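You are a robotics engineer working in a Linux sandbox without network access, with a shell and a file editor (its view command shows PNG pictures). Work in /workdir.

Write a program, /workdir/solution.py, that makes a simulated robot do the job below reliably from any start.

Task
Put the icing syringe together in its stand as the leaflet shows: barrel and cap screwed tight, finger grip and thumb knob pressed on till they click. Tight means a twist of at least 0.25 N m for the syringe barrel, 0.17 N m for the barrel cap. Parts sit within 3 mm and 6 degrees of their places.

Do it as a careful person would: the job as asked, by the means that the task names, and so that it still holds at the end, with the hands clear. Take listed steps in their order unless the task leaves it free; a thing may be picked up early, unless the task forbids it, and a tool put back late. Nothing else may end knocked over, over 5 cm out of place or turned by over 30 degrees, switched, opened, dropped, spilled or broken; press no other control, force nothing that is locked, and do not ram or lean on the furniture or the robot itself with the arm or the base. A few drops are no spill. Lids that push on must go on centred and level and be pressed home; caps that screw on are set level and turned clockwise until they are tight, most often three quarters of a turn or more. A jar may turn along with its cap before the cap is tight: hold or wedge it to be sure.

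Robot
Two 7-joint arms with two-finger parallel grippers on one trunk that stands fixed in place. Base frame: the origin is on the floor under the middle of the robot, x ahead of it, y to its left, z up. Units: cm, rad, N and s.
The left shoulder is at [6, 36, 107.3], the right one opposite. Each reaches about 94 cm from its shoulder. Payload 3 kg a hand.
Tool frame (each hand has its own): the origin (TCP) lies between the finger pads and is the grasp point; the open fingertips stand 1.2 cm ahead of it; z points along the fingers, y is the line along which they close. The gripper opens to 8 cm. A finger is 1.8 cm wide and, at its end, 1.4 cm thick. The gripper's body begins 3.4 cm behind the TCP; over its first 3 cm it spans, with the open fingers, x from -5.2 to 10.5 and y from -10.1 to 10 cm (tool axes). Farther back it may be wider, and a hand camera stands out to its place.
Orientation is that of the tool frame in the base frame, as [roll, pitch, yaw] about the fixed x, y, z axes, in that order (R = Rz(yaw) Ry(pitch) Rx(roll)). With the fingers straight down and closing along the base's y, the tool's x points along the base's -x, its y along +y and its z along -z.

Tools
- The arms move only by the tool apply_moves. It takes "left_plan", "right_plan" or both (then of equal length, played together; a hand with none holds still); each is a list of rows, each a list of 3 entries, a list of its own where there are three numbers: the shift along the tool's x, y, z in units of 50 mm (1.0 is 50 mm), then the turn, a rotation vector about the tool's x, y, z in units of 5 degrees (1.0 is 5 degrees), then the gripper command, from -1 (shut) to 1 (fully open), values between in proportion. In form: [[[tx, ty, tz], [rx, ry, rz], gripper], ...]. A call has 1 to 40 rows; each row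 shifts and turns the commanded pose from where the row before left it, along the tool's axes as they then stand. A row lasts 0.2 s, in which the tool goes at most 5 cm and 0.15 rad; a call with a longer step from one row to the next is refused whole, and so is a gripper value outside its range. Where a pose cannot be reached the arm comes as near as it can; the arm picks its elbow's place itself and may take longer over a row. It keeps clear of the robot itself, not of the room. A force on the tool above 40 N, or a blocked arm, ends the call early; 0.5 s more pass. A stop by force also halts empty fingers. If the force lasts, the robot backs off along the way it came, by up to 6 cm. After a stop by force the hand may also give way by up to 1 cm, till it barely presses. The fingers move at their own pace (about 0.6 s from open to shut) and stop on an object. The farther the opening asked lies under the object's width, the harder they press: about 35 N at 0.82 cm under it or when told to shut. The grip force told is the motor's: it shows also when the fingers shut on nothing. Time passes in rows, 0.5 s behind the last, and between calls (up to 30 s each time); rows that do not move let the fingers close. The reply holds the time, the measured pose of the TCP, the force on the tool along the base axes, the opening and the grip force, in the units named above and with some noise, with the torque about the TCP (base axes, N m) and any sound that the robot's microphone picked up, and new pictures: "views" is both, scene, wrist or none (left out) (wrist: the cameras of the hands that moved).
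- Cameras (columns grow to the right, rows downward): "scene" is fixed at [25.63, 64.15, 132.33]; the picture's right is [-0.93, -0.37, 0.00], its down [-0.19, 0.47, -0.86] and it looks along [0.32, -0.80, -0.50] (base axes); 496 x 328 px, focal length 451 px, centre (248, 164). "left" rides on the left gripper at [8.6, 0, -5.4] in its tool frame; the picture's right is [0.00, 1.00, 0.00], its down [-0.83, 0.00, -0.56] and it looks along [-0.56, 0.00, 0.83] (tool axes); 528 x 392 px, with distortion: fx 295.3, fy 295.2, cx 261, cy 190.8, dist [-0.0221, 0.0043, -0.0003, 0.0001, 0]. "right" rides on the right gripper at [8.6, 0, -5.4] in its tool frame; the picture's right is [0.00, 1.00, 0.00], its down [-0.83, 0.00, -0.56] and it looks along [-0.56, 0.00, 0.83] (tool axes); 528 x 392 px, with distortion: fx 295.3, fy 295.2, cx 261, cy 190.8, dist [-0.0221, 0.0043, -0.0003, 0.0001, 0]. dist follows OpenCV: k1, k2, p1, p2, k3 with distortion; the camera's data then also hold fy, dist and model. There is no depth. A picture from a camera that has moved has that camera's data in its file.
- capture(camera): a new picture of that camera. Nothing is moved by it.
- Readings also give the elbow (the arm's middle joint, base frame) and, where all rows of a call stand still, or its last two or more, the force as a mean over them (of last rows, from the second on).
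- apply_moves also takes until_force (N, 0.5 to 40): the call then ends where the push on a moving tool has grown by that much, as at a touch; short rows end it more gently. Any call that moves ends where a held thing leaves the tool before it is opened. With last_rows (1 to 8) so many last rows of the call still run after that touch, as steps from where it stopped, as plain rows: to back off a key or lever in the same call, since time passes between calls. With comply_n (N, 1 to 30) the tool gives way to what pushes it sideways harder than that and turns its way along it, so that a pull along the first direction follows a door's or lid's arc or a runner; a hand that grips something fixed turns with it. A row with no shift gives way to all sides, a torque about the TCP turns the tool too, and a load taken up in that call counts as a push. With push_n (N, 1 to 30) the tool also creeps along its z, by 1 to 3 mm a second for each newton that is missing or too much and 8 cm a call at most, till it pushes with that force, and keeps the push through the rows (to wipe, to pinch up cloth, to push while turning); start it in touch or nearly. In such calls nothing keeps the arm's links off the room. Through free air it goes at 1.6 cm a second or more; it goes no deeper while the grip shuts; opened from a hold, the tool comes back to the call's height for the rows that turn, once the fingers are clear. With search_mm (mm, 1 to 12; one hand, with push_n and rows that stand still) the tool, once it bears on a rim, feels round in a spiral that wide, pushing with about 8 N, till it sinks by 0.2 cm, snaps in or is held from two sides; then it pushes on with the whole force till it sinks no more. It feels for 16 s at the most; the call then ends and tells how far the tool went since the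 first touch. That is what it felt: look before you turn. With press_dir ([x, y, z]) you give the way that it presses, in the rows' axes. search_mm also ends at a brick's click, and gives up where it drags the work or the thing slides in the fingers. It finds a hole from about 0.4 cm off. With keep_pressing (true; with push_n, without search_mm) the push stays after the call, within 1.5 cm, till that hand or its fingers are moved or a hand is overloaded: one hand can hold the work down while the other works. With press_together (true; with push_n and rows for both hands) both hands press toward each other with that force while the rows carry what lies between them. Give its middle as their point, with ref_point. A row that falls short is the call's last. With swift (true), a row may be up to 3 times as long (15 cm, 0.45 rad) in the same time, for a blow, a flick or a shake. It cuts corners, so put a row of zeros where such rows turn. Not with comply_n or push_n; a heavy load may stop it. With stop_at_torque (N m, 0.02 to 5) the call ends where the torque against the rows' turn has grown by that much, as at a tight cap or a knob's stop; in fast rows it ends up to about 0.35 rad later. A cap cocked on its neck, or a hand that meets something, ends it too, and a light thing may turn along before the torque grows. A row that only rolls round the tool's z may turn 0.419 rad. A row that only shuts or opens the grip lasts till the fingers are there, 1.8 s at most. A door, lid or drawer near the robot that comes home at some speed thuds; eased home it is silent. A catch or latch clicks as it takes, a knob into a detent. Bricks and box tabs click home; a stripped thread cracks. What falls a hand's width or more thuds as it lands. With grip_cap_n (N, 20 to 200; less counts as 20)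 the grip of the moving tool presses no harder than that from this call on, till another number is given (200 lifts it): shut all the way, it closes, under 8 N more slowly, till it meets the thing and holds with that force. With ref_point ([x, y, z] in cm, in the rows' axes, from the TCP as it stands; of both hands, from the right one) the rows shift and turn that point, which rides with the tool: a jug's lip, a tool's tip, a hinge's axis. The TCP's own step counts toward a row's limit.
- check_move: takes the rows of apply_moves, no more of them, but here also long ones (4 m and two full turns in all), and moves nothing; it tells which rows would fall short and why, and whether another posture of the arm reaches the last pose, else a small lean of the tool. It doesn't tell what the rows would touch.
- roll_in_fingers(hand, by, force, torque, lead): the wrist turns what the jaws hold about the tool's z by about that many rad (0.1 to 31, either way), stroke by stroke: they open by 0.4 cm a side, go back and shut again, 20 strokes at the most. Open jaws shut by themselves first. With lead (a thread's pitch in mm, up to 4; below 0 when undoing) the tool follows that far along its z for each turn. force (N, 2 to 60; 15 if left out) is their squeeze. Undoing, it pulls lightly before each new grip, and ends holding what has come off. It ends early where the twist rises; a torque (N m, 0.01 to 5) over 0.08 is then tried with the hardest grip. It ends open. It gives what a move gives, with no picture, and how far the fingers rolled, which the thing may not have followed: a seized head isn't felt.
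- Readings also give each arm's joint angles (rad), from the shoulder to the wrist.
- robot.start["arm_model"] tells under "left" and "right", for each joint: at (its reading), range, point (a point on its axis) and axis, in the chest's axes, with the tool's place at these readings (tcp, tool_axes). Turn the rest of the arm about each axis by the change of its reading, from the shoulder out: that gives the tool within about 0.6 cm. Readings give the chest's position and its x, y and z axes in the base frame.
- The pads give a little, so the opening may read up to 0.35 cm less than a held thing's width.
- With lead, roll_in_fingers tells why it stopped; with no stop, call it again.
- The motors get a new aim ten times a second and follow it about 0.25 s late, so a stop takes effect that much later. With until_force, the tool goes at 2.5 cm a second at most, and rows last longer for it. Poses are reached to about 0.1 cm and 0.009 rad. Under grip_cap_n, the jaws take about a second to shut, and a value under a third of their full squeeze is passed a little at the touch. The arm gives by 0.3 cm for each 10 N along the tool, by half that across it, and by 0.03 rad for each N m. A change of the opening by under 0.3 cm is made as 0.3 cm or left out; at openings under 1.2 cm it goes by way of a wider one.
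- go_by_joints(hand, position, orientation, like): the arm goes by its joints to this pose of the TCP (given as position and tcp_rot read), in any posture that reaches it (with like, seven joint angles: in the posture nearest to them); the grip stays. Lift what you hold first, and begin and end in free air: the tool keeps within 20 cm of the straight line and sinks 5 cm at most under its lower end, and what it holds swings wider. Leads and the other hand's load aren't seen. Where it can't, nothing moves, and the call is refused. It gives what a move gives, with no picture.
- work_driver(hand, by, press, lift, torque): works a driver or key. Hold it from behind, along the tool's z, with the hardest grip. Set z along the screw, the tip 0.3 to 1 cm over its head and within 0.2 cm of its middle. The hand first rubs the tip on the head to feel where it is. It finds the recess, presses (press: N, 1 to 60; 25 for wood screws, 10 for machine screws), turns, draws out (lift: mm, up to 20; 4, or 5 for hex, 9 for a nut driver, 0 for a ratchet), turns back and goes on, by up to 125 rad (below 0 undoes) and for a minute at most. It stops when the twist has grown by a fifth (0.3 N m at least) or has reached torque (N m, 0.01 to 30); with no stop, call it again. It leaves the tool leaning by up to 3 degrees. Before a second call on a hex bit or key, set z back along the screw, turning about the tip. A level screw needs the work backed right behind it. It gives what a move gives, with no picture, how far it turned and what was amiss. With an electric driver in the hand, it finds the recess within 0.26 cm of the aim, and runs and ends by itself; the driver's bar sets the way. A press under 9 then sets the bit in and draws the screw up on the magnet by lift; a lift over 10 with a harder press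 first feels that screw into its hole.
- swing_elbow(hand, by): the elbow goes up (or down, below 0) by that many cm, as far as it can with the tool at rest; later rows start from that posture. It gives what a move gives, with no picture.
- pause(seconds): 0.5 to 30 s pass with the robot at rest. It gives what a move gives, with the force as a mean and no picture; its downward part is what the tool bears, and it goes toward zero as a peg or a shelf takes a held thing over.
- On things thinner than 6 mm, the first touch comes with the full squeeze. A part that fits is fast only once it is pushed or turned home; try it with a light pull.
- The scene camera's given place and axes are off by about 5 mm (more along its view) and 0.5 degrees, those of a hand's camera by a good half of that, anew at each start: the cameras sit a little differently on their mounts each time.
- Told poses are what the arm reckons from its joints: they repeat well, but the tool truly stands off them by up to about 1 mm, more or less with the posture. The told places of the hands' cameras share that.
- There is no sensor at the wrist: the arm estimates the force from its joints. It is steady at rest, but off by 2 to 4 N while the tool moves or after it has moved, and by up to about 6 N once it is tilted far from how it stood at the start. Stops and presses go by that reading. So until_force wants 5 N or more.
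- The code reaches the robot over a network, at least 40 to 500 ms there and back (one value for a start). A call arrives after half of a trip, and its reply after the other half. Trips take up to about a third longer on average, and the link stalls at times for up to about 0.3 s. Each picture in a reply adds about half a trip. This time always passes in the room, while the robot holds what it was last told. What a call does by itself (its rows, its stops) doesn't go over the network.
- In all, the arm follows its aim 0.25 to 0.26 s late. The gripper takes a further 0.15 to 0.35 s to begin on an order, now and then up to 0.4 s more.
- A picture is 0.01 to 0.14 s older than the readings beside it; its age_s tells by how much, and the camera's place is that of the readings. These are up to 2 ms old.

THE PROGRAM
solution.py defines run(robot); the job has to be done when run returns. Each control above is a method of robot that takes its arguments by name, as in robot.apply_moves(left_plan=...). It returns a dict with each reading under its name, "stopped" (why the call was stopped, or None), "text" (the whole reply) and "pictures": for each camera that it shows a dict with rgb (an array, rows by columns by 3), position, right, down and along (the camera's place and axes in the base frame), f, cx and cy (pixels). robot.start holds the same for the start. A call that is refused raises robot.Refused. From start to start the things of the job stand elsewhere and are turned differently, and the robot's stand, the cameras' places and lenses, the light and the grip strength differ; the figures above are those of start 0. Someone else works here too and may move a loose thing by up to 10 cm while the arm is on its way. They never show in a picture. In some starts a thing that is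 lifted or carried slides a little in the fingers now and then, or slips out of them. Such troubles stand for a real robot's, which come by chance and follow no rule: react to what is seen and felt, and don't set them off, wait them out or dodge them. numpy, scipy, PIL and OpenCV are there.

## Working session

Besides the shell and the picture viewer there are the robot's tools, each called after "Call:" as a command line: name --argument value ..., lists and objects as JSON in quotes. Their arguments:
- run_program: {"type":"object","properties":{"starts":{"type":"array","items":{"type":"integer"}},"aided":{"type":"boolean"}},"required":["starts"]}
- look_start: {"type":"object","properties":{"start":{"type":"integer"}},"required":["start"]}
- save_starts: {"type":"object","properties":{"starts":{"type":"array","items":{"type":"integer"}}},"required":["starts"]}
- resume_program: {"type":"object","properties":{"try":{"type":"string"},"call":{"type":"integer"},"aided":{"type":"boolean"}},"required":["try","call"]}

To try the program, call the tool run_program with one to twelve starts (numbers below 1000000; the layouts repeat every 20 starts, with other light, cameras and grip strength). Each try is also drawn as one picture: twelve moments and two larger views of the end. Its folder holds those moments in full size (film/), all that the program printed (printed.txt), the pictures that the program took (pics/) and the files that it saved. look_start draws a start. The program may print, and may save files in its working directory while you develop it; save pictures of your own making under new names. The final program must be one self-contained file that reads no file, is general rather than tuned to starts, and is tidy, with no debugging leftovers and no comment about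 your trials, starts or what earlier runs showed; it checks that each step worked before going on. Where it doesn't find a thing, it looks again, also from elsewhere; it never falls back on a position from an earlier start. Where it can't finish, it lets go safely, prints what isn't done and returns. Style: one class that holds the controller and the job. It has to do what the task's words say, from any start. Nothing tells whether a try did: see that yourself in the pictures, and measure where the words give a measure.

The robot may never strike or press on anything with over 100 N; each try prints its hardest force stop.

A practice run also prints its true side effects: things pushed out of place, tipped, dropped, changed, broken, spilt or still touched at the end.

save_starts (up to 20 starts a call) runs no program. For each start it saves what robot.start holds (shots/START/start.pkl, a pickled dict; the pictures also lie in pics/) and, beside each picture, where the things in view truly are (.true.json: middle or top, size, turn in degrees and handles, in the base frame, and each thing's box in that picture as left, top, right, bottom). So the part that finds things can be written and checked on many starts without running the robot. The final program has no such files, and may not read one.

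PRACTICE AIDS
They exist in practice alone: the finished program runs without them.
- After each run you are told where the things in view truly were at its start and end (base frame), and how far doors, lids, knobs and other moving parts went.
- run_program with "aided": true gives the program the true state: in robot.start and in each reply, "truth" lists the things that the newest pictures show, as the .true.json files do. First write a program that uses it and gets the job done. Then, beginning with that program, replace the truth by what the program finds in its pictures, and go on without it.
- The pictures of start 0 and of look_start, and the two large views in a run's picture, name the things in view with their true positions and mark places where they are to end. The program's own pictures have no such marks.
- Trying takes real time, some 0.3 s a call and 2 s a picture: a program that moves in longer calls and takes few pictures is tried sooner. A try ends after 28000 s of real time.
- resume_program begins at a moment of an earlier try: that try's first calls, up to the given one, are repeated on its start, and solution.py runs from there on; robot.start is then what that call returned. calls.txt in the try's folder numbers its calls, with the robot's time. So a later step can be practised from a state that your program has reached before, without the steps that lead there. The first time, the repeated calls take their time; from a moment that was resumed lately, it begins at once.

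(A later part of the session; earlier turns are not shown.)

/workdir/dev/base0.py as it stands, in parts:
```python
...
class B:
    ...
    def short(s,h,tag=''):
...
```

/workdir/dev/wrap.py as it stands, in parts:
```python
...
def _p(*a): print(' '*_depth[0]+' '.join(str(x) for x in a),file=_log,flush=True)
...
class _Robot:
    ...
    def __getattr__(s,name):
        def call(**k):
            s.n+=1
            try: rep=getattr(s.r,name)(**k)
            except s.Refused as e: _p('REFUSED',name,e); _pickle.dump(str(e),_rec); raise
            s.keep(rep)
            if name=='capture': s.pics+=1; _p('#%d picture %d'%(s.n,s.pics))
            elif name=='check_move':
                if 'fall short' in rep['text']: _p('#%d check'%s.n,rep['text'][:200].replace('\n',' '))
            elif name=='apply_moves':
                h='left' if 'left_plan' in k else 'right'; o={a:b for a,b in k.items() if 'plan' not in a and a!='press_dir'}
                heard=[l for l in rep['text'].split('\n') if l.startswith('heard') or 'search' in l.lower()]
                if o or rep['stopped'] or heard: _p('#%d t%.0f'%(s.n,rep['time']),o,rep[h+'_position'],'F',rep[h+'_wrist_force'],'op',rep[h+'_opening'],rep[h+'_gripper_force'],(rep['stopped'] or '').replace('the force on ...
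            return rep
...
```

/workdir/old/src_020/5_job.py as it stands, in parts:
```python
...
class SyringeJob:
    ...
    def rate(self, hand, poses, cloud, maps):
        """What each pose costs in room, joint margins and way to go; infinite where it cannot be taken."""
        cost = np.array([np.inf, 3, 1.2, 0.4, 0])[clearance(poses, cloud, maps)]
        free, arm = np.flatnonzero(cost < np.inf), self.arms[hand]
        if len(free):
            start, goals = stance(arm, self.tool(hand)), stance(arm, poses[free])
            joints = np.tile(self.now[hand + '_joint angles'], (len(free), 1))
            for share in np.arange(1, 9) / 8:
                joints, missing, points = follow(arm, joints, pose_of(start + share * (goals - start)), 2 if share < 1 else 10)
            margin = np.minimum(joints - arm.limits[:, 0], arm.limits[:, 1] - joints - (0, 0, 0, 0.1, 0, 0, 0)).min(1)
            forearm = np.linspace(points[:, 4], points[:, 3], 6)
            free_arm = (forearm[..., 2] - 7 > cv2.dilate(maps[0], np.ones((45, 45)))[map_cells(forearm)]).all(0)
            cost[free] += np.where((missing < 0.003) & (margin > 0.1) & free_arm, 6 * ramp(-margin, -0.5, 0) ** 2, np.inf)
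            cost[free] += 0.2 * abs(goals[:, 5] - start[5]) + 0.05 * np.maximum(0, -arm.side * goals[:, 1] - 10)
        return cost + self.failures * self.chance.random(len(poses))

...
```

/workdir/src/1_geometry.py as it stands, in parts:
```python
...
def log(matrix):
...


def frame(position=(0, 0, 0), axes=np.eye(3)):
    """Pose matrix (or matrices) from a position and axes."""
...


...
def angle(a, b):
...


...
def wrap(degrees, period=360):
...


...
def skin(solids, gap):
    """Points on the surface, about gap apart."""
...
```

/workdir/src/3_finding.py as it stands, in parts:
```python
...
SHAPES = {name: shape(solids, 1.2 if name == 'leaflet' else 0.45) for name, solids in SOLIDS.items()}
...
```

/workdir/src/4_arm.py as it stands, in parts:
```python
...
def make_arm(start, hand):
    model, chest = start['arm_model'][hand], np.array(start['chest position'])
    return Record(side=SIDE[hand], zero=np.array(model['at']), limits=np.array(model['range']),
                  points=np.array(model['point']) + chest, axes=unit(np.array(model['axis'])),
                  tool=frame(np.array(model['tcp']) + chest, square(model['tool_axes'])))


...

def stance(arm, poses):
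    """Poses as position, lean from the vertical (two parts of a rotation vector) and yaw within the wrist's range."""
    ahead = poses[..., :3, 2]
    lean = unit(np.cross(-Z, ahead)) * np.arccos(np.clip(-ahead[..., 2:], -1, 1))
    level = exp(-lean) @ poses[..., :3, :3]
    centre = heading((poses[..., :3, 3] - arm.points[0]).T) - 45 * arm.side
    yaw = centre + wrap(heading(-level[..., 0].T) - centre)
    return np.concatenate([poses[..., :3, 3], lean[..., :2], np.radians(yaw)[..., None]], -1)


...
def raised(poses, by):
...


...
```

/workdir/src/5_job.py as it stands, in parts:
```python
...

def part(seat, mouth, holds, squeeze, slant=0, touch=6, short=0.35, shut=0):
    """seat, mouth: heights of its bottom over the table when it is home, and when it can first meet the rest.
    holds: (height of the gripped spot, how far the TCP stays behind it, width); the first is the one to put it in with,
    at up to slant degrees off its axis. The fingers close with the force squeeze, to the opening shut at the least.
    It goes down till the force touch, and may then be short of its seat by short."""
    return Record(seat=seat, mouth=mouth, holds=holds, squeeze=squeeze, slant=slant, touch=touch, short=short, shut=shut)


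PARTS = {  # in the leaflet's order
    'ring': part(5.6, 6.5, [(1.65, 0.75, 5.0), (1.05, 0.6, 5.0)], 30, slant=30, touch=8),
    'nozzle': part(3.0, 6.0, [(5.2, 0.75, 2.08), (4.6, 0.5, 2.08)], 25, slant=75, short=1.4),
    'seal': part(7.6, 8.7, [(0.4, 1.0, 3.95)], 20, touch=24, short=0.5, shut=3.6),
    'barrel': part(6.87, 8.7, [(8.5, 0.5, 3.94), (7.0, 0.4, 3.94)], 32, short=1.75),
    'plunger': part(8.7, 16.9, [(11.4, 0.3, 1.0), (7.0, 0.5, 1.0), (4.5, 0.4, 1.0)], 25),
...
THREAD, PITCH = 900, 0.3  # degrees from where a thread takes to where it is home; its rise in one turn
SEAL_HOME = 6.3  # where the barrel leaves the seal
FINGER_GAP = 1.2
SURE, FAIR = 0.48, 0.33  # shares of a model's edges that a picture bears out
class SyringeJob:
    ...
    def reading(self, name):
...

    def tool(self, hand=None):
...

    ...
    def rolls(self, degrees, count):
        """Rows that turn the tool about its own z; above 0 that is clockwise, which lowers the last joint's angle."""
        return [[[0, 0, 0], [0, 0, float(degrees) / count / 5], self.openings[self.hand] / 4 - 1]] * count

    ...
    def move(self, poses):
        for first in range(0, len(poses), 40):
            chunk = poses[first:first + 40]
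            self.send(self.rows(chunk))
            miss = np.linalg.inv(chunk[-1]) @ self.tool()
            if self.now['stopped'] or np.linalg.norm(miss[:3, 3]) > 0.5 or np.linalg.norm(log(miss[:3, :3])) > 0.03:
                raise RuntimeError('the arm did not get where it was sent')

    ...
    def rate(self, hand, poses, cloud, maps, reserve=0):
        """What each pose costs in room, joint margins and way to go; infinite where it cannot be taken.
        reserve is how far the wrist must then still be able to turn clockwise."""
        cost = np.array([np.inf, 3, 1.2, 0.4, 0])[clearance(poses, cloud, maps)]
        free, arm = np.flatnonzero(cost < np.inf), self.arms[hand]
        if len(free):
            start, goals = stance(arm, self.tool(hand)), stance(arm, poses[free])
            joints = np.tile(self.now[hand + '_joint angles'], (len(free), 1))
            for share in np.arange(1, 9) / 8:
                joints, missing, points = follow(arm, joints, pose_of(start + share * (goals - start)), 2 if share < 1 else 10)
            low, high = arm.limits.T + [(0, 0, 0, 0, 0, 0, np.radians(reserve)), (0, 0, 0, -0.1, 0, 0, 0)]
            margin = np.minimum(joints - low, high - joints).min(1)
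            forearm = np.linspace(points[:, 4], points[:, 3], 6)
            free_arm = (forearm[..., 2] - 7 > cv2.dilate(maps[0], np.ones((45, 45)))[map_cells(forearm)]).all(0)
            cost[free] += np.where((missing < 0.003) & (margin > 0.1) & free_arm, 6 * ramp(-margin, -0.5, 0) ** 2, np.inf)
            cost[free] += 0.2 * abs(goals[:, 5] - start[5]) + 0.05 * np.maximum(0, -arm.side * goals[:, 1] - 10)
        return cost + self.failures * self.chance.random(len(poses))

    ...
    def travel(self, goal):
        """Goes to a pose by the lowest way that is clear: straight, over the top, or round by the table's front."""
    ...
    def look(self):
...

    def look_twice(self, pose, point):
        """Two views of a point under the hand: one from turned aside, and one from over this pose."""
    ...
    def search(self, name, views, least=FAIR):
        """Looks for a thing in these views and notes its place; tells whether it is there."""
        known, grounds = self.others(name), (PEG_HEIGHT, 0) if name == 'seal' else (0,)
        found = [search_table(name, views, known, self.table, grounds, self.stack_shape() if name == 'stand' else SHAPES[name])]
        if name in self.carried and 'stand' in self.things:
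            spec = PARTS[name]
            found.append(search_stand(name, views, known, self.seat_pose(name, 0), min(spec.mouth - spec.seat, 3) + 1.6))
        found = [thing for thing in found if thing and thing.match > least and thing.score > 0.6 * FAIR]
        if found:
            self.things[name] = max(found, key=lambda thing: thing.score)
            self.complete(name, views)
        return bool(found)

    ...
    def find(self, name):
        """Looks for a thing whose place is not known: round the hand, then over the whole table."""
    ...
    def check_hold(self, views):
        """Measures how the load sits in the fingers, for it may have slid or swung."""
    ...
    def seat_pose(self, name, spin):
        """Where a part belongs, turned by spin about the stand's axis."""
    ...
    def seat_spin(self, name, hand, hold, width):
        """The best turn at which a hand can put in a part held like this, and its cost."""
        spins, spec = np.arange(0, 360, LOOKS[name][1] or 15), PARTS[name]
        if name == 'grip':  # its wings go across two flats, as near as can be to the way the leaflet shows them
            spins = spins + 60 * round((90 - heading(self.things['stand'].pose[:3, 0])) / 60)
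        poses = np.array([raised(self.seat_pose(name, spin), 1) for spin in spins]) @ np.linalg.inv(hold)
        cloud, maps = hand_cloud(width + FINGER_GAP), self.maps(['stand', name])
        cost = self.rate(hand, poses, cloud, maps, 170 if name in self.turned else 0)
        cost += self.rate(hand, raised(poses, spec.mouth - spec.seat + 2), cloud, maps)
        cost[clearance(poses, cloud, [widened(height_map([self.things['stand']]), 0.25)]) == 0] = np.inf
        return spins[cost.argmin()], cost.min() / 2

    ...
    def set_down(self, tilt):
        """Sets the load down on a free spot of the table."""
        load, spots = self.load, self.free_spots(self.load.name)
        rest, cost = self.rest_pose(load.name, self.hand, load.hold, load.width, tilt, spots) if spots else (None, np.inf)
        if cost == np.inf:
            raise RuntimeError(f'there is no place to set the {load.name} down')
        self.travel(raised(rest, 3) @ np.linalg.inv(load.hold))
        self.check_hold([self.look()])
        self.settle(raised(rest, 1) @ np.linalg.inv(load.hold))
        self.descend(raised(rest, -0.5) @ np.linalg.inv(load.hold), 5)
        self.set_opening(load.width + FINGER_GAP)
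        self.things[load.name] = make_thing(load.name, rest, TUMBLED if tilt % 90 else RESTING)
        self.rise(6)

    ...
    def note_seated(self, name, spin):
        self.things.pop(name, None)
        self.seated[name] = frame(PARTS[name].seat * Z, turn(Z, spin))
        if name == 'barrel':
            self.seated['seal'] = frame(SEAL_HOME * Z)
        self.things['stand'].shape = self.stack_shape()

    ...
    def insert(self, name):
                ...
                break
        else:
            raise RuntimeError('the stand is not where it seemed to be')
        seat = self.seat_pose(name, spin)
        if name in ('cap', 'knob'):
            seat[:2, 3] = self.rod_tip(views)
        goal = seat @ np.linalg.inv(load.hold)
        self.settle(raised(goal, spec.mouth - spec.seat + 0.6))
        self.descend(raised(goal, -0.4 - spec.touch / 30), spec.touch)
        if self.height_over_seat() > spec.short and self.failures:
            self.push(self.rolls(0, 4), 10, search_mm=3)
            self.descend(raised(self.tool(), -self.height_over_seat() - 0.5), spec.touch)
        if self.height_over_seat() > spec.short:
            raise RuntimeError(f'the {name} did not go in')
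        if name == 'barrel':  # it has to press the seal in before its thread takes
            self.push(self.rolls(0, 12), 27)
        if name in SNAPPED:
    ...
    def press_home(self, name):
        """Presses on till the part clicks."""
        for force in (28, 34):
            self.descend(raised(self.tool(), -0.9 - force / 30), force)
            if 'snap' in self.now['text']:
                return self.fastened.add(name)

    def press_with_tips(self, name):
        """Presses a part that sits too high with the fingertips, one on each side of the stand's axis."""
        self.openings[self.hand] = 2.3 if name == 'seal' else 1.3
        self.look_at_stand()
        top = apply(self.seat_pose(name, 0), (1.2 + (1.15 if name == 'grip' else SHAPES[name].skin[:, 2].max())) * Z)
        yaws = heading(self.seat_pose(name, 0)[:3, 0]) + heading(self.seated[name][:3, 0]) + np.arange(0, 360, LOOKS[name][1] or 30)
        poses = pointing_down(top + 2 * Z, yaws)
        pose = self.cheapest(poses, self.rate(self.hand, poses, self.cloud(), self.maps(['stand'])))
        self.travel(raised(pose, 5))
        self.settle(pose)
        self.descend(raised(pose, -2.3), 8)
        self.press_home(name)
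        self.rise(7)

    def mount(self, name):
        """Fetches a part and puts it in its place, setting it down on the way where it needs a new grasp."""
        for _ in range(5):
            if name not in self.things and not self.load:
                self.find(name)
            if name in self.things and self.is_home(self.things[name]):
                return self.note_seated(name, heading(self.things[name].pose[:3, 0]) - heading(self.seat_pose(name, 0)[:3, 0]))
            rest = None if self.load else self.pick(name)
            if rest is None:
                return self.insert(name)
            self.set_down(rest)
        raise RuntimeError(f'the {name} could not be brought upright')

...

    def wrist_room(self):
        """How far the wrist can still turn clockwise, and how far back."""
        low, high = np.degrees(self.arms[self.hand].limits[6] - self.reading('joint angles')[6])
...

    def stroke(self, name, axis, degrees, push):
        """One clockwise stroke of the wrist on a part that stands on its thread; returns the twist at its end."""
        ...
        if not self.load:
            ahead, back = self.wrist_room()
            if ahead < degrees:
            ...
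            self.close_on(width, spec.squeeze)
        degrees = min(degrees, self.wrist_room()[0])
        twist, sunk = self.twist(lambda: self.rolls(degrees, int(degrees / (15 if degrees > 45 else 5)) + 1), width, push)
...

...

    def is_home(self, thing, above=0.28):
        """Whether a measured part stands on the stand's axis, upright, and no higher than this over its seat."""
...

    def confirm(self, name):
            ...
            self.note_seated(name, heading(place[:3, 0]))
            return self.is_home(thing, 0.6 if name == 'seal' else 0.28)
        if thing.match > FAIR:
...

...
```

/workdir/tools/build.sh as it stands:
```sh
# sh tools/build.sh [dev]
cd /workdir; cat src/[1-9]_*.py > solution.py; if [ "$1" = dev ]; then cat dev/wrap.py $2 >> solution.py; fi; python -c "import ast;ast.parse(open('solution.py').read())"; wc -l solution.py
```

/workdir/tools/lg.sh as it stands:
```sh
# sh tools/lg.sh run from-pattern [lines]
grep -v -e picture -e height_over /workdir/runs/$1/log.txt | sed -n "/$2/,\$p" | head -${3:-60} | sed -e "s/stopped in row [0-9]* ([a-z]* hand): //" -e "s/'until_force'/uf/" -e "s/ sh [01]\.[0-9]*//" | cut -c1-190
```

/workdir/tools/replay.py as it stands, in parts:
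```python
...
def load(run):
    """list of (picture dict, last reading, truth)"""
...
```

```bash
cd /workdir; cat > tools/rp.py <<'E'
import pickle,numpy as np,sys
f=open('/workdir/runs/%s/replies.pkl'%sys.argv[1],'rb'); R=[]
while True:
    try: R.append(pickle.load(f))
    except EOFError: break
h=sys.argv[2]
for i in range(int(sys.argv[3]),int(sys.argv[4])+1):
    r=R[i]
    if isinstance(r,dict) and 'left_position' in r:
        print(i,r['time'],r[h+'_position'],np.round(r[h+'_tcp_rot'],2).tolist(),'q',np.round(r[h+'_joint angles'],2).tolist(),'F',r[h+'_wrist_force'],'M',r[h+'_wrist_torque'],r[h+'_opening'],[l[:250] for l in r['text'].split('\n') if not l.startswith(('left_','right_','time','chest')) and l.strip()][:3] if len(sys.argv)>5 else '')
E
python tools/rp.py 021_start5 right 171 178 t; python tools/rp.py 021_start5 left 119 121 t; sh tools/lg.sh 021_start6 "insert barrel" 22 | grep -v check;  sh tools/lg.sh 021_start0 "insert barrel" 16 | grep -v check; ls tools; grep -n "stop_at_torque\|push_n" -r tools/*.py dev/*.py 2>/dev/null | head -20
```

```text
172 262.7 [64.0, -7.93, 92.23] [3.14, 0.01, -2.63] q [0.59, 0.46, -0.16, 1.84, 0.09, 0.84, -0.12] F [1.0, -0.2, 1.3] M [0.13, -0.1, -0.08] 3.99 ["right joints allow a turn about the tool's z of: [2.618, -4.189]"]
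173 264.7 [63.98, -7.91, 90.45] [-3.14, 0.0, -2.63] q [0.59, 0.49, -0.15, 1.84, 0.09, 0.82, -0.11] F [0.8, -0.9, 0.6] M [0.22, -0.08, -0.02] 3.99 ["right joints allow a turn about the tool's z of: [2.618, -4.189]", "stopped in row 6 (right hand): the force on the tool changed by as much as was asked; the commanded pose now lies on the row's line, as far along as the tool got"]
174 267.8 [64.1, -7.93, 90.44] [-3.14, 0.01, -2.64] q [0.59, 0.49, -0.15, 1.84, 0.1, 0.8, -0.12] F [-2.8, -3.3, 26.8] M [0.13, 0.26, 0.01] 3.99 ["right joints allow a turn about the tool's z of: [2.618, -4.189]"]
175 269.5 [64.07, -7.93, 90.44] [-3.14, 0.01, -2.64] q [0.59, 0.49, -0.15, 1.85, 0.09, 0.8, -0.12] F [1.6, 0.2, 11.7] M [0.23, -0.15, -0.03] 3.99 ["right joints allow a turn about the tool's z of: [2.618, -4.189]"]
176 272.5 [63.86, -8.0, 89.65] [-3.13, -0.0, 1.07] q [1.24, 0.74, -0.91, 1.8, 0.71, 0.97, 2.09] F [0.1, -2.8, -1.5] M [0.07, -0.11, -0.14] 3.99 ['right hand out of reach, approached as far as the arm can: row 11 (row 11: joint 7 at its end (1 is at the shoulder); short by 0.0 cm and 0.035 rad)', "right joints allow a turn about the tool's z of: [0.0, -6.283]", 'stops so far: 1, the hardest at 48 N']
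177 273.8 [63.84, -7.95, 89.78] [-3.13, 0.0, 1.07] q [1.24, 0.74, -0.92, 1.8, 0.72, 0.98, 2.09] F [-0.4, -0.7, 0.8] M [0.17, -0.07, -0.09] 5.21 ["right joints allow a turn about the tool's z of: [0.0, -6.283]", 'stops so far: 1, the hardest at 48 N']
178 275.2 [63.83, -7.92, 96.77] [-3.13, -0.0, 1.07] q [1.38, 0.74, -1.13, 1.76, 0.75, 1.15, 2.08] F [1.4, -0.2, -0.2] M [0.12, -0.01, 0.04] 5.21 ["right joints allow a turn about the tool's z of: [0.0, -6.109]", 'stops so far: 1, the hardest at 48 N']
119 182.2 [64.02, -7.96, 82.92] [-3.14, -0.0, 0.51] q [0.18, 0.99, 0.64, 1.38, -0.64, 0.99, -1.67] F [-6.3, 2.6, 19.4] M [0.17, 0.2, 0.15] 3.78 ["left joints allow a turn about the tool's z of: [2.094, -4.363]"]
120 184.3 [64.03, -7.93, 82.93] [-3.14, 0.0, 0.51] q [0.18, 0.98, 0.64, 1.38, -0.64, 0.99, -1.67] F [-0.8, -0.6, 1.8] M [-0.04, -0.08, 0.07] 5.18 ["left joints allow a turn about the tool's z of: [2.094, -4.363]"]
121 185.8 [64.0, -7.98, 88.85] [3.14, 0.0, 0.51] q [0.16, 0.89, 0.68, 1.39, -0.6, 1.06, -1.69] F [-1.5, -1.9, 1.0] M [0.11, -0.2, -0.02] 5.18 ["left joints allow a turn about the tool's z of: [2.094, -4.189]"]
 > insert barrel t254 cpu41 #167 left
  #169 t256 {} [42.42, 4.89, 94.19] F [-0.2, 1.3, 0.2] op 1.22 0.0 the held thing left the tool; the commanded pose is now the measured one 
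  !! send RuntimeError('the barrel slipped out of the fingers')
> draw_back t256 cpu42 #169 left
> mount barrel t258 cpu42 #170 left
 > find barrel t258 cpu42 #170 left
  search True barrel at [44.11, 13.21, 75.87] tilt 90.0 yaw 132.4 m 0.62 | true [44.2, 13.2, 76.0] t90 y-47 (2.9s)
 is_home False [-8.26, 17.3, -10.0] barrel at [44.11, 13.21, 75.87] tilt 90.0 yaw 132.4 m 0.62 | true [44.2, 13.2, 76.0] t90 y-47
 > pick barrel t270 cpu45 #179 left
  plan right kind 0 slant 88 op 5.2 cost 4.8 rest 0 (1.5s)
  track True barrel at [44.16, 13.24, 75.87] tilt 90.0 yaw 132.0 m 0.56 | true [44.2, 13.2, 76.0] t90 y-47 (0.1s)
  #189 t289 {uf: 7} [46.76, 15.63, 76.43] F [0.1, 1.8, 1.9] op 5.09 0.1  
  #190 t291 {'grip_cap_n': 32} [46.77, 15.64, 76.44] F [0.3, 2.2, 2.3] op 3.91 29.3  
 > set_down 0 t292 cpu47 #191 right
  hold change [0.0, 0.0, 0.0] [0.0, -0.0, -0.0] m0 0.58 max 0.58 barrel at [42.38, 5.07, 82.08] tilt 0.3 yaw 90.8 m 1.00 | true [42.2, 5.2, 82.1] t2 y-65
  #197 t301 {uf: 5} [41.94, 5.01, 82.5] F [2.3, -2.5, 2.7] op 3.89 28.1 touch 
 is_home False [-9.87, 9.09, -6.87] barrel at [42.5, 5.0, 79.0] tilt 0.0 yaw 90.7 m 1.00 | true [42.3, 5.2, 79.0] t0 y-62
 > pick barrel t304 cpu47 #199 right
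  plan left kind 0 slant 0 op 5.1 cost 0.5 rest None (0.5s)
  search False barrel at [42.26, 5.29, 78.95] tilt 0.1 yaw 94.4 m 0.36 | true [42.3, 5.2, 79.0] t0 y-62 (2.2s)
  search True grip at [39.46, 17.26, 75.3] tilt 0.0 yaw 38.1 m 0.72 | true [39.5, 17.2, 75.3] t0 y38 (1.4s)
 > insert barrel t262 cpu41 #176 right
  hold change [0.0, 0.0, 0.0] [0.0, 0.0, -0.0] m0 0.45 max 0.45 barrel at [62.53, -2.5, 90.34] tilt 0.3 yaw 106.2 m 1.00 | true [62.6, -2.5, 90.4] t1 y-163
  track True stand at [62.56, -2.5, 78.29] tilt 0.1 yaw 30.8 m 0.53 | true [62.5, -2.5, 77.2] t0 y-89 (0.1s)
  #184 t273 {uf: 6} [62.58, -2.47, 90.57] F [0.5, 0.7, 0.5] op 3.89 34.5 touch 
  #185 t276 {'push_n': 27} [62.65, -2.38, 90.56] F [-7.1, -1.9, 27.9] op 3.89 34.5  
> screw_barrel t276 cpu42 #185 right
 #186 t278 {'push_n': 14} [62.65, -2.41, 90.57] F [-2.4, 0.9, 13.0] op 3.89 34.9  
 #187 t280 {'push_n': 14} [61.95, -1.01, 89.97] F [4.5, -1.5, -0.8] op 3.94 34.9 the force on the tool passed its limit at 60 N (the readings are from after the stop); t 
 !! twist RuntimeError('the turn was stopped')
> draw_back t280 cpu42 #187 right
> screw_barrel t283 cpu42 #189 right
 > reach_over barrel t283 cpu42 #189 right
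  track True stand at [62.59, -2.53, 82.44] tilt 0.1 yaw 31.4 m 0.59 | true [62.5, -2.5, 77.2] t0 y-89 (0.1s)
  #197 t294 {uf: 7} [62.59, -2.52, 90.59] F [0.1, 1.7, 1.1] op 5.12 0.1  
 #199 t297 {'grip_cap_n': 32} [62.56, -2.49, 90.64] F [0.5, 0.1, 0.4] op 3.89 34.3  
 #200 t298 {'push_n': 14} [62.59, -2.47, 90.64] F [-3.6, -2.3, 13.7] op 3.89 35.3  
build.sh
calib0.py
cam0.py
data.py
handshape.py
lg.sh
measure.py
mk.sh
mont.py
replay.py
rp.py
shots.py
truth.py
worlds.py
dev/x2.py:16:        b.still(h,8,'push %d'%f,push_n=f); b.see(h,'pushed',['barrel','seal'])
dev/x3.py:30:    b.still(h,12,'push',push_n=27); b.see(h,'pushed',['barrel','seal','stand'])
dev/x5.py:29:    b.still(h,12,'push',push_n=27); b.see(h,'pushed',['barrel','seal','stand'])
dev/x5.py:31:        b.last=robot.apply_moves(right_plan=[[[0,0,0],[0,0,1.5],-1]]*4,push_n=15,stop_at_torque=0.35); b.short(h,'turn'); print('   yaw',np.degrees(b.last[h+'_tcp_rot'][2]).round(1)); b.see(h,'turned',['barrel','stand','seal'])
```

```bash
cd /workdir; cat > tools/ed.py <<'E'
G,V,F,A,J,W=['/workdir/'+x for x in('src/1_geometry.py','src/2_vision.py','src/3_finding.py','src/4_arm.py','src/5_job.py','dev/wrap.py')]
def sub(f,a,b,n=1):
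    s=open(f).read(); assert s.count(a)>=1,(f,a); assert n==0 or s.count(a)==1,('many',f,a); open(f,'w').write(s.replace(a,b))
def between(f,a,b,new):
    s=open(f).read(); i=s.index(a); j=s.index(b,i+1); open(f,'w').write(s[:i]+new+s[j:])
E
python - <<'E'
import sys; sys.path[:0]=['tools']
from ed import *
import pickle,numpy as np
st=pickle.load(open('shots/0/start.pkl','rb'))
for h in('left','right'): m=st['arm_model'][h]; print(h,np.dot(m['axis'][6],m['tool_axes'][2]),m['range'][6])
sub(A,"def stance(",'''def wrist_room(arm, joints):
    """How far the last joint can still roll the tool clockwise, and how far back."""
    room = np.degrees([joints[..., 6] - arm.limits[6, 0], arm.limits[6, 1] - joints[..., 6]])
    return room[::-1] if arm.axes[6] @ arm.tool[:3, 2] > 0 else room


def stance(''')
sub(J,"; above 0 that is clockwise, which lowers the last joint's angle.","; above 0 that is clockwise.")
sub(J,'''            low, high = arm.limits.T + [(0, 0, 0, 0, 0, 0, np.radians(reserve)), (0, 0, 0, -0.1, 0, 0, 0)]
            margin = np.minimum(joints - low, high - joints).min(1)
''','''            margin = np.minimum(joints - arm.limits[:, 0], arm.limits[:, 1] - joints - (0, 0, 0, 0.1, 0, 0, 0)).min(1)
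            margin = np.minimum(margin, np.radians(wrist_room(arm, joints)[0] - reserve))
''')
between(J,"    def wrist_room(self):","    def stroke(",'')
sub(J,"ahead, back = self.wrist_room()","ahead, back = wrist_room(arm, self.reading('joint angles')) - 25")
sub(J,"self.wrist_room()[0])","wrist_room(arm, self.reading('joint angles'))[0] - 25)")
sub(J,'''        spec = PARTS[name]
        height, behind, width = spec.holds[0]
        if not self.load:
            ahead''','''        spec, arm = PARTS[name], self.arms[self.hand]
        height, behind, width = spec.holds[0]
        if not self.load:
            ahead''')
sub(J,"np.linalg.norm(miss[:3, 3]) > 0.5 or np.linalg.norm(log(miss[:3, :3])) > 0.03","np.linalg.norm(miss[:3, 3]) > 1.5 or np.linalg.norm(log(miss[:3, :3])) > 0.06")
sub(J,"-0.4 - spec.touch / 30","-0.4 - spec.touch / 15")
sub(J,"-0.9 - force / 30","-0.6 - force / 15")
sub(J,"short=0.35, shut=0):","short=0.35, play=0.28, shut=0):")
sub(J,'and may then be short of its seat by short."""','and may then be short of its seat by short; when its step is done, by play."""')
sub(J,"short=short, shut=shut)","short=short,\n                  play=play, shut=shut)")
sub(J,"part(7.6, 8.7, [(0.4, 1.0, 3.95)], 20, touch=24, short=0.5, shut=3.6),","part(6.3, 8.7, [(0.4, 1.0, 3.95)], 20, touch=24, short=1.8, play=1.8, shut=3.6),  # the barrel drives it home")
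sub(J,"SEAL_HOME = 6.3  # where the barrel leaves the seal\n","")
sub(J,'''        if name == 'barrel':
            self.seated['seal'] = frame(SEAL_HOME * Z)
''','')
sub(J,"raised(self.seat_pose(name, spin), 1) for spin","raised(self.seat_pose(name, spin), max(1, spec.short)) for spin")
sub(J,"raised(poses, spec.mouth - spec.seat + 2)","raised(poses, spec.mouth - spec.seat + 1.5)")
sub(J,"def is_home(self, thing, above=0.28):","def is_home(self, thing, above):")
sub(J,"self.is_home(self.things[name]):","self.is_home(self.things[name], PARTS[name].play):")
sub(J,"self.is_home(thing, 0.6 if name == 'seal' else 0.28)","self.is_home(thing, spec.play)")
sub(J,"(1.2 + (1.15 if name == 'grip' else SHAPES[name].skin[:, 2].max())) * Z)","(1.2 + {'seal': 1.9, 'grip': 1.15}.get(name, SHAPES[name].skin[:, 2].max())) * Z)")
sub(J,'''        self.travel(raised(rest, 3) @ np.linalg.inv(load.hold))
        self.check_hold([self.look()])
''','''        self.check_hold(self.look_twice(raised(rest, 3) @ np.linalg.inv(load.hold), rest[:3, 3]))
''')
sub(W,"_p('#%d check'%s.n,rep['text'][:200].replace('\\n',' '))","_p('#%d check'%s.n,rep['text'][rep['text'].find('('):][:120].replace('\\n',' '))")
E
sh tools/build.sh dev
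```

```text
left -1.00000037 [-3.64774, 2.07694]
right 1.00000325 [-3.64774, 2.07694]
1505 solution.py
```

Call:
run_program --starts '[0,5,6,10]' --aided true

```text
start 0: the program ran to its end; ended at 252 s after 178 calls; force stops 0; side effects: none; picture: runs/022_start0/film.png
truly, at the start (base frame, cm): syringe stand middle [62.7, -2.8, 77.2], turned -88.0 degrees; nozzle ring middle [55.6, 10.5, 75.1], turned 36.0 degrees; star nozzle middle [48.7, 2.9, 76.8], turned 87.0 degrees; silicone seal middle [65.5, 20.8, 78.4], turned -79.0 degrees; syringe plunger middle [78.5, -25.6, 80.7], turned -179.0 degrees; syringe barrel middle [63.9, -19.5, 76.0], turned 81.0 degrees; barrel cap middle [52.6, -18.3, 75.4], turned 94.0 degrees; finger grip middle [49.9, -8.6, 75.3], turned -160.0 degrees; thumb knob middle [52.9, -25.0, 74.9], turned -157.0 degrees; nozzle holder middle [66.2, 17.3, 76.2], turned -79.0 degrees
truly, at the end (base frame, cm): syringe stand middle [62.7, -2.8, 77.2], turned -88.0 degrees; nozzle ring middle [62.8, -2.8, 80.7], turned 32.0 degrees; star nozzle middle [62.8, -2.8, 79.8], turned 88.0 degrees; silicone seal middle [62.7, -2.8, 81.5], turned -30.0 degrees; syringe plunger middle [78.5, -25.6, 80.7], turned -179.0 degrees; syringe barrel middle [63.9, -19.5, 76.0], turned 81.0 degrees; barrel cap middle [52.6, -18.3, 75.4], turned 94.0 degrees; finger grip middle [49.9, -8.6, 75.3], turned -160.0 degrees; thumb knob middle [52.9, -25.0, 74.9], turned -157.0 degrees; roller cage middle [59.5, 38.4, 74.9], turned -72.0 degrees
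Not done: seal, barrel, plunger, cap, grip, knob; there is no way to grasp the seal.

start 5: the program ran to its end; ended at 803 s after 513 calls; force stops 0; side effects: none; picture: runs/022_start5/film.png
truly, at the start (base frame, cm): syringe stand middle [64.0, -8.0, 77.2], turned -90.0 degrees; nozzle ring middle [50.8, 2.2, 75.1], turned -178.0 degrees; star nozzle middle [57.8, 2.5, 75.7], turned 31.0 degrees; silicone seal middle [65.5, 11.2, 78.4], turned -102.0 degrees; syringe plunger middle [67.8, -25.0, 80.7], turned -106.0 degrees; syringe barrel middle [59.3, -33.0, 76.0], turned 45.0 degrees; barrel cap middle [70.7, -17.9, 75.4], turned -92.0 degrees; finger grip middle [54.0, 12.1, 75.3], turned 10.0 degrees; thumb knob middle [50.9, -29.5, 74.9], turned -63.0 degrees; nozzle holder middle [64.8, 7.7, 76.2], turned -102.0 degrees; syringe leaflet middle [81.9, -8.0, 88.3], turned -90.0 degrees; roller cage middle [59.5, 33.4, 74.9], turned -72.0 degrees; turntable leaflet middle [81.8, 47.5, 88.3], turned -90.0 degrees
truly, at the end (base frame, cm): syringe stand middle [64.2, -8.0, 77.2], turned -98.0 degrees; nozzle ring middle [64.2, -8.1, 80.7], turned -158.0 degrees; star nozzle middle [64.2, -8.0, 79.8], turned 44.0 degrees; silicone seal middle [64.2, -8.0, 80.6], turned -109.0 degrees; syringe plunger middle [64.2, -8.1, 89.4], turned -77.0 degrees; syringe barrel middle [64.2, -8.1, 85.9], turned -173.0 degrees; barrel cap middle [64.2, -8.1, 91.1], turned -96.0 degrees; finger grip middle [64.2, -8.1, 92.7], turned -98.0 degrees; thumb knob middle [64.2, -8.1, 96.1], turned -61.0 degrees; bronze bush middle [52.0, 42.5, 74.9], turned -90.0 degrees; roller cage middle [59.5, 33.4, 74.9], turned -72.0 degrees; centre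 knob middle [50.5, 65.5, 74.7], turned -90.0 degrees; turntable foot middle [61.5, 55.0, 77.1], turned -90.0 degrees

start 6: the program ran to its end; ended at 539 s after 356 calls; force stops 0; side effects: sy plunger on the floor; picture: runs/022_start6/film.png
truly, at the start (base frame, cm): syringe stand middle [52.4, -4.1, 77.2], turned -87.0 degrees; nozzle ring middle [39.2, 2.2, 75.1], turned -164.0 degrees; star nozzle middle [44.0, 26.4, 76.8], turned 112.0 degrees; silicone seal middle [54.5, 17.1, 78.4], turned -90.0 degrees; syringe plunger middle [42.0, -28.5, 80.7], turned 122.0 degrees; syringe barrel middle [51.0, -20.5, 76.0], turned 127.0 degrees; barrel cap middle [39.5, -9.0, 75.4], turned -133.0 degrees; finger grip middle [42.3, 14.4, 75.3], turned 36.0 degrees; thumb knob middle [68.1, -24.4, 74.9], turned 171.0 degrees; syringe leaflet middle [69.9, 7.3, 88.3], turned -84.0 degrees; nozzle holder middle [54.5, 13.5, 76.2], turned -90.0 degrees; roller cage middle [49.5, 38.4, 74.9], turned -72.0 degrees
truly, at the end (base frame, cm): syringe stand middle [52.4, -4.1, 77.2], turned -87.0 degrees; nozzle ring middle [52.4, -4.1, 80.7], turned -149.0 degrees; star nozzle middle [52.3, -4.1, 79.8], turned -176.0 degrees; silicone seal middle [52.4, -4.1, 80.6], turned -137.0 degrees; syringe plunger middle [44.1, -26.2, 1.1], turned 101.0 degrees; syringe barrel middle [52.4, -4.1, 85.9], turned -57.0 degrees; barrel cap middle [39.5, -9.0, 75.4], turned -133.0 degrees; finger grip middle [42.3, 14.4, 75.3], turned 36.0 degrees; thumb knob middle [68.1, -24.4, 74.9], turned 171.0 degrees; bronze bush middle [42.0, 47.5, 74.9], turned -90.0 degrees; roller cage middle [49.5, 38.4, 74.9], turned -72.0 degrees; turntable foot middle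 [51.5, 60.0, 77.1], turned -90.0 degrees; turntable leaflet middle [71.9, 52.5, 88.3], turned -90.0 degrees
Not done: plunger, cap, grip, knob; the arm did not get where it was sent.

start 10: the program ran to its end; ended at 683 s after 474 calls; force stops 0; side effects: none; picture: runs/022_start10/film.png
truly, at the start (base frame, cm): syringe stand middle [59.7, 2.3, 77.2], turned -88.0 degrees; nozzle ring middle [48.1, -5.3, 75.1], turned -53.0 degrees; star nozzle middle [65.9, -10.1, 76.8], turned -86.0 degrees; silicone seal middle [58.8, 27.1, 78.4], turned -87.0 degrees; syringe plunger middle [56.4, -10.3, 80.7], turned 36.0 degrees; syringe barrel middle [59.8, -22.0, 76.0], turned -100.0 degrees; barrel cap middle [45.5, 5.1, 75.4], turned 165.0 degrees; finger grip middle [49.9, 27.8, 75.3], turned -112.0 degrees; thumb knob middle [48.6, 13.2, 74.9], turned 132.0 degrees; nozzle holder middle [59.0, 23.5, 76.2], turned -87.0 degrees; light switch rocker middle [83.5, -15.0, 124.3], turned to 7.0 degrees (shut -7.0, open 7.0); roller cage middle [54.5, 43.4, 74.9], turned -72.0 degrees; syringe leaflet middle [76.9, 2.0, 88.3], turned -90.0 degrees; turntable leaflet middle [76.8, 57.5, 88.3], turned -90.0 degrees
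truly, at the end (base frame, cm): syringe stand middle [59.6, 2.4, 77.2], turned -96.0 degrees; nozzle ring middle [59.6, 2.5, 80.7], turned -97.0 degrees; silicone seal middle [59.6, 2.4, 80.6], turned -97.0 degrees; syringe plunger middle [59.6, 2.5, 89.4], turned 52.0 degrees; syringe barrel middle [59.6, 2.5, 85.9], turned -83.0 degrees; barrel cap middle [59.6, 2.5, 91.1], turned -26.0 degrees; finger grip middle [59.6, 2.5, 92.7], turned -96.0 degrees; thumb knob middle [59.6, 2.5, 96.1], turned 138.0 degrees; bronze bush middle [47.0, 52.5, 74.9], turned -90.0 degrees; roller cage middle [54.5, 43.4, 74.9], turned -72.0 degrees; turntable foot middle [56.5, 65.0, 77.1], turned -90.0 degrees; nozzle holder middle [59.0, 23.5, 76.2], turned -87.0 degrees
truly, parts that move: light switch rocker turns from -7 (shut) to 7 (open) degrees: 7 at the start, 7 to 7 on the way, 7 at the end
```

```bash
cd /workdir; sh tools/lg.sh 022_start5 "insert barrel" 150 | grep -v -e "grip_cap" -e "^ #.*push_n': \(14\|18\|7\|12\)" -e "^ *> pick" | cut -c1-170
```

```text
 > insert barrel t304 cpu51 #204 left
  hold change [0.0, 0.0, 0.0] [0.0, 0.0, 0.0] m0 0.51 max 0.51 barrel at [63.95, -7.98, 90.07] tilt 0.1 yaw 44.9 m 1.00 | true [64.0, -8.0, 90.1] t0 y32
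  track True stand at [63.96, -7.95, 78.37] tilt 0.1 yaw 90.0 m 0.68 | true [64.0, -8.0, 77.2] t0 y-90 (0.1s)
  #212 t315 {uf: 6} [63.98, -7.92, 90.66] F [1.8, 1.8, 0.7] op 3.99 34.9 touch 
  #213 t318 {'push_n': 27} [63.99, -7.97, 90.64] F [-2.8, 5.5, 24.9] op 3.99 34.3  
> screw_barrel t318 cpu53 #213 left
 twist [0.03, 0.13] {'barrel': 0, 'cap': 0}
 twist [0.04, 0.2] {'barrel': np.float64(183.88551520202478), 'cap': 0}
 twist [0.03, 0.21] {'barrel': np.float64(440.5939661651771), 'cap': 0}
 twist [0.06, 0.11] {'barrel': np.float64(695.9846141995286), 'cap': 0}
 twist [0.06, 0.02] {'barrel': np.float64(874.5989176863498), 'cap': 0}
 twist [0.19, 0.05] {'barrel': np.float64(899.5989176863498), 'cap': 0}
 twist [0.52, 0.16] {'barrel': np.float64(924.5989176863498), 'cap': 0}
 twist [0.39, 0.09] {'barrel': np.float64(949.5989176863498), 'cap': 0}
> confirm barrel t421 cpu53 #275 left
 track True stand at [64.23, -7.96, 82.44] tilt 0.1 yaw 82.1 m 0.62 | true [64.2, -8.0, 77.2] t0 y-97 (0.1s)
 is_home True [0.05, -0.03, -0.01] barrel at [64.28, -7.98, 85.86] tilt 0.6 yaw 36.3 m 0.52 | true [64.2, -8.0, 85.9] t0 y-173
mounted barrel ([64.2, -8.0, 85.9], 0, [80.9, 90.9])
> mount plunger t428 cpu54 #281 left
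  plan right kind 0 slant 0 op 2.2 cost 0.3 rest None (0.4s)
  track True plunger at [67.72, -25.02, 80.81] tilt 0.0 yaw -17.8 m 0.63 | true [67.8, -25.0, 80.7] t0 y-106 (0.1s)
  #291 t447 {uf: 7} [67.71, -25.02, 85.77] F [1.3, -0.6, 2.2] op 2.2 0.0  
 > insert plunger t450 cpu55 #293 right
  hold change [0.0, 0.0, 0.0] [0.0, 0.0, -0.0] m0 0.46 max 0.46 plunger at [64.29, -7.93, 100.14] tilt 0.2 yaw -22.4 m 1.00 | true [64.4, -8.0, 100.1] t0 y-110
  track True stand at [64.14, -7.98, 82.56] tilt 0.0 yaw 81.5 m 0.64 | true [64.2, -8.0, 77.2] t0 y-97 (0.1s)
  #301 t465 {uf: 6} [64.16, -8.09, 94.47] F [0.9, 0.7, 2.2] op 0.98 22.0 touch 
> confirm plunger t468 cpu56 #303 right
 track True stand at [64.06, -8.07, 85.19] tilt 0.1 yaw 81.8 m 0.68 | true [64.2, -8.0, 77.2] t0 y-97 (0.2s)
 is_home True [-0.05, -0.06, 0.16] plunger at [64.02, -8.12, 89.58] tilt 0.5 yaw -26.3 m 0.68 | true [64.2, -8.1, 89.4] t0 y-111
 is_home True [-0.05, -0.06, 0.16] plunger at [64.02, -8.12, 89.58] tilt 0.5 yaw -26.3 m 0.68 | true [64.2, -8.1, 89.4] t0 y-111
mounted plunger ([64.2, -8.1, 89.4], 0, [82.7, 96.2])
> mount cap t475 cpu58 #309 right
  plan right kind 0 slant 0 op 3.2 cost 0.5 rest None (0.2s)
  track True cap at [70.61, -17.89, 75.42] tilt 0.0 yaw -4.4 m 0.65 | true [70.7, -17.9, 75.4] t0 y-92 (0.1s)
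  #318 t488 {} [70.84, -17.74, 80.33] F [1.7, -0.4, 0.3] op 3.18 0.0 the arm was blocked (forearm on something outside); the commanded pose is now the measure 
  !! move RuntimeError('the arm did not get where it was sent')
> draw_back t488 cpu58 #318 right
> mount cap t489 cpu58 #319 right
  plan right kind 0 slant 0 op 3.2 cost 1.4 rest None (0.2s)
  track True cap at [70.54, -17.88, 75.46] tilt 0.0 yaw -4.4 m 0.65 | true [70.7, -17.9, 75.4] t0 y-92 (0.1s)
  #328 t503 {} [70.76, -17.69, 80.34] F [1.0, 0.5, 1.8] op 3.18 0.1 the arm was blocked (forearm on something outside); the commanded pose is now the measure 
  !! move RuntimeError('the arm did not get where it was sent')
> draw_back t503 cpu59 #328 right
> mount cap t504 cpu59 #329 right
  plan right kind 0 slant 0 op 3.2 cost 1.9 rest None (0.2s)
  track True cap at [70.53, -17.88, 75.46] tilt 0.0 yaw -4.4 m 0.60 | true [70.7, -17.9, 75.4] t0 y-92 (0.1s)
  #338 t517 {} [70.7, -17.78, 80.3] F [0.2, -0.9, 1.3] op 3.18 0.0 the arm was blocked (forearm on something outside); the commanded pose is now the measure 
  !! move RuntimeError('the arm did not get where it was sent')
> draw_back t517 cpu59 #338 right
> mount cap t519 cpu59 #339 right
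  plan right kind 0 slant 0 op 3.2 cost 2.2 rest None (0.2s)
  track True cap at [70.61, -17.9, 75.43] tilt 0.0 yaw -4.4 m 0.61 | true [70.7, -17.9, 75.4] t0 y-92 (0.1s)
  #349 t534 {uf: 7} [70.66, -17.93, 77.41] F [1.5, 0.4, 1.7] op 3.18 0.2  
 > insert cap t536 cpu60 #351 right
  hold change [0.0, 0.0, 0.0] [0.0, 0.0, 0.0] m0 0.33 max 0.34 cap at [64.02, -8.05, 102.95] tilt 0.3 yaw 171.9 m 1.00 | true [64.0, -8.0, 102.9] t0 y85
  track True stand at [64.12, -8.0, 85.21] tilt 0.2 yaw 82.2 m 0.63 | true [64.2, -8.0, 77.2] t0 y-97 (0.2s)
  rod_tip [64.11, -8.05] 
  #359 t551 {uf: 6} [64.09, -8.03, 93.93] F [2.1, 1.4, 2.3] op 1.85 34.9 touch 
> screw_cap t551 cpu61 #359 right
 twist [0.05, 0.24] {'barrel': np.float64(959.5989176863498), 'cap': 0}
 twist [0.02, 0.22] {'barrel': np.float64(959.5989176863498), 'cap': np.float64(234.48914766797907)}
 twist [0.02, 0.23] {'barrel': np.float64(959.5989176863498), 'cap': np.float64(488.5161561499192)}
 twist [0.23, 0.19] {'barrel': np.float64(959.5989176863498), 'cap': np.float64(742.9442350884508)}
 twist [0.28, 0.15] {'barrel': np.float64(959.5989176863498), 'cap': np.float64(928.7319701703099)}
 track True stand at [64.09, -8.04, 85.17] tilt 0.1 yaw 81.2 m 0.72 | true [64.2, -8.0, 77.2] t0 y-97 (0.2s)
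 #410 t638 {uf: 7} [63.95, -7.88, 90.57] F [1.3, -2.8, 1.2] op 6.16 0.0  
 twist [0.28, 0.11] {'barrel': np.float64(959.5989176863498), 'cap': np.float64(968.7319701703099)}
 twist [0.22, 0.14] {'barrel': np.float64(959.5989176863498), 'cap': np.float64(983.7319701703099)}
 twist [0.19, 0.22] {'barrel': np.float64(959.5989176863498), 'cap': np.float64(998.7319701703099)}
 twist [0.31, 0.13] {'barrel': np.float64(959.5989176863498), 'cap': np.float64(1013.7319701703099)}
 twist [0.26, 0.12] {'barrel': np.float64(959.5989176863498), 'cap': np.float64(1028.73197017031)}
> confirm cap t700 cpu62 #450 right
 track True stand at [64.12, -8.07, 85.17] tilt 0.1 yaw 81.7 m 0.65 | true [64.2, -8.0, 77.2] t0 y-98 (0.2s)
 is_home True [-0.02, 0.02, 0.06] cap at [64.11, -8.05, 91.14] tilt 0.2 yaw 169.6 m 0.65 | true [64.2, -8.0, 91.1] t0 y-96
mounted cap ([64.2, -8.0, 91.1], 0, [89.7, 92.5])
> mount grip t708 cpu64 #456 right
  plan right kind 0 slant 0 op 4.2 cost 0.4 rest None (0.1s)
  track True grip at [53.89, 12.15, 75.43] tilt 0.0 yaw 9.5 m 0.79 | true [54.0, 12.1, 75.3] t0 y10 (0.0s)
  #464 t720 {uf: 7} [53.97, 12.17, 75.81] F [0.9, 0.1, 0.8] op 4.17 0.1  
 > insert grip t724 cpu64 #466 right
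  hold change [0.0, 0.0, 0.0] [0.0, 0.0, 0.0] m0 0.45 max 0.45 grip at [64.22, -8.13, 100.06] tilt 0.2 yaw -98.2 m 1.00 | true [64.2, -8.2, 100.0] t0 y-98
  track True stand at [64.1, -8.0, 85.16] tilt 0.2 yaw 81.9 m 0.65 | true [64.2, -8.0, 77.2] t0 y-98 (0.1s)
  #475 t738 {uf: 6} [64.15, -8.03, 93.23] F [1.0, 0.4, 2.0] op 2.9 34.5 touch 
  #476 t740 {uf: 28} [64.18, -8.01, 92.81] F [0.2, 0.6, 2.5] op 2.9 35.1 touch ['heard: snap']
> confirm grip t743 cpu65 #478 right
 track True stand at [64.08, -8.1, 85.21] tilt 0.2 yaw 82.3 m 0.70 | true [64.2, -8.0, 77.2] t0 y-98 (0.2s)
 is_home True [-0.04, -0.02, 0.13] grip at [64.06, -8.11, 92.75] tilt 0.2 yaw -97.9 m 0.78 | true [64.2, -8.1, 92.7] t0 y-98
mounted grip ([64.2, -8.1, 92.7], 0, [91.3, 94.0])
> mount knob t749 cpu78 #484 right
```

```bash
cd /workdir; sh tools/lg.sh 022_start0 "insert seal" 14; echo; sh tools/lg.sh 022_start6 "mount plunger" 30
```

```text
 > insert seal t222 cpu38 #156 left
  hold change [0.0, 0.0, 0.0] [0.0, 0.0, -0.0] m0 0.44 max 0.44 seal at [62.79, -2.75, 85.48] tilt 0.0 yaw 46.9 m 1.00 | true [62.8, -2.8, 85.5] t1 y-31
  track True stand at [62.75, -2.82, 78.39] tilt 0.2 yaw 32.1 m 0.59 | true [62.7, -2.8, 77.2] t0 y-88 (0.1s)
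  #164 t232 {uf: 24} [62.75, -2.81, 82.92] F [2.4, -1.9, 2.6] op 3.79 6.7 touch 
> confirm seal t234 cpu39 #166 left
 track True stand at [62.74, -2.83, 78.4] tilt 0.2 yaw 32.3 m 0.63 | true [62.7, -2.8, 77.2] t0 y-88 (0.1s)
 is_home False [-0.02, 0.02, 0.99] seal at [62.72, -2.82, 81.59] tilt 13.7 yaw 26.9 m 0.77 | true [62.7, -2.8, 81.5] t11 y-30
 !! confirm RuntimeError('the seal is not in its place')
> draw_back t239 cpu40 #172 left
> mount seal t242 cpu40 #173 left
 is_home False [-0.02, 0.02, 0.99] seal at [62.72, -2.82, 81.59] tilt 13.7 yaw 26.9 m 0.77 | true [62.7, -2.8, 81.5] t11 y-30
 > pick seal t242 cpu40 #173 left
  !! plan_grasp RuntimeError('there is no way to grasp the seal')
> draw_back t242 cpu41 #173 left

> mount plunger t458 cpu51 #297 right
 > pick plunger t458 cpu51 #297 right
  plan left kind 0 slant 0 op 2.2 cost 1.2 rest None (0.4s)
  track True plunger at [42.02, -28.43, 80.78] tilt 0.1 yaw 0.4 m 0.63 | true [42.0, -28.5, 80.7] t0 y122 (0.0s)
  #307 t476 {uf: 7} [42.02, -28.39, 85.75] F [1.5, 2.6, 0.9] op 2.16 0.1  
  #308 t478 {'grip_cap_n': 25} [42.02, -28.39, 85.75] F [1.4, 2.5, 0.8] op 0.98 27.1  
 > insert plunger t479 cpu52 #309 left
  #311 t482 {} [44.48, -22.8, 105.05] F [-1.1, 0.7, 0.0] op 0.0 27.3 the held thing left the tool; the commanded pose is now the measured one ['heard: thud']
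  !! send RuntimeError('the plunger slipped out of the fingers')
> draw_back t482 cpu52 #311 left
 #312 t483 {} [44.51, -22.77, 105.06] F [0.0, 0.7, -2.0] op 1.2 0.1  ['heard: thud, thud']
> mount plunger t484 cpu52 #313 left
 > find plunger t484 cpu52 #313 left
  search False plunger (2.5s)
  search False plunger (5.6s)
  !! find RuntimeError('the plunger is not to be seen')
> draw_back t521 cpu61 #348 right
 !! move RuntimeError('the arm did not get where it was sent')
> draw_back t529 cpu61 #349 right
 !! move RuntimeError('the arm did not get where it was sent')
> draw_back t530 cpu61 #350 right
 !! move RuntimeError('the arm did not get where it was sent')
> draw_back t531 cpu61 #351 right
 !! move RuntimeError('the arm did not get where it was sent')
> draw_back t532 cpu61 #352 right
 !! move RuntimeError('the arm did not get where it was sent')
> draw_back t534 cpu61 #353 right
 !! move RuntimeError('the arm did not get where it was sent')
!! attempt RuntimeError(RuntimeError('the arm did not get where it was sent'))
END t539 cpu61 pics 69
```

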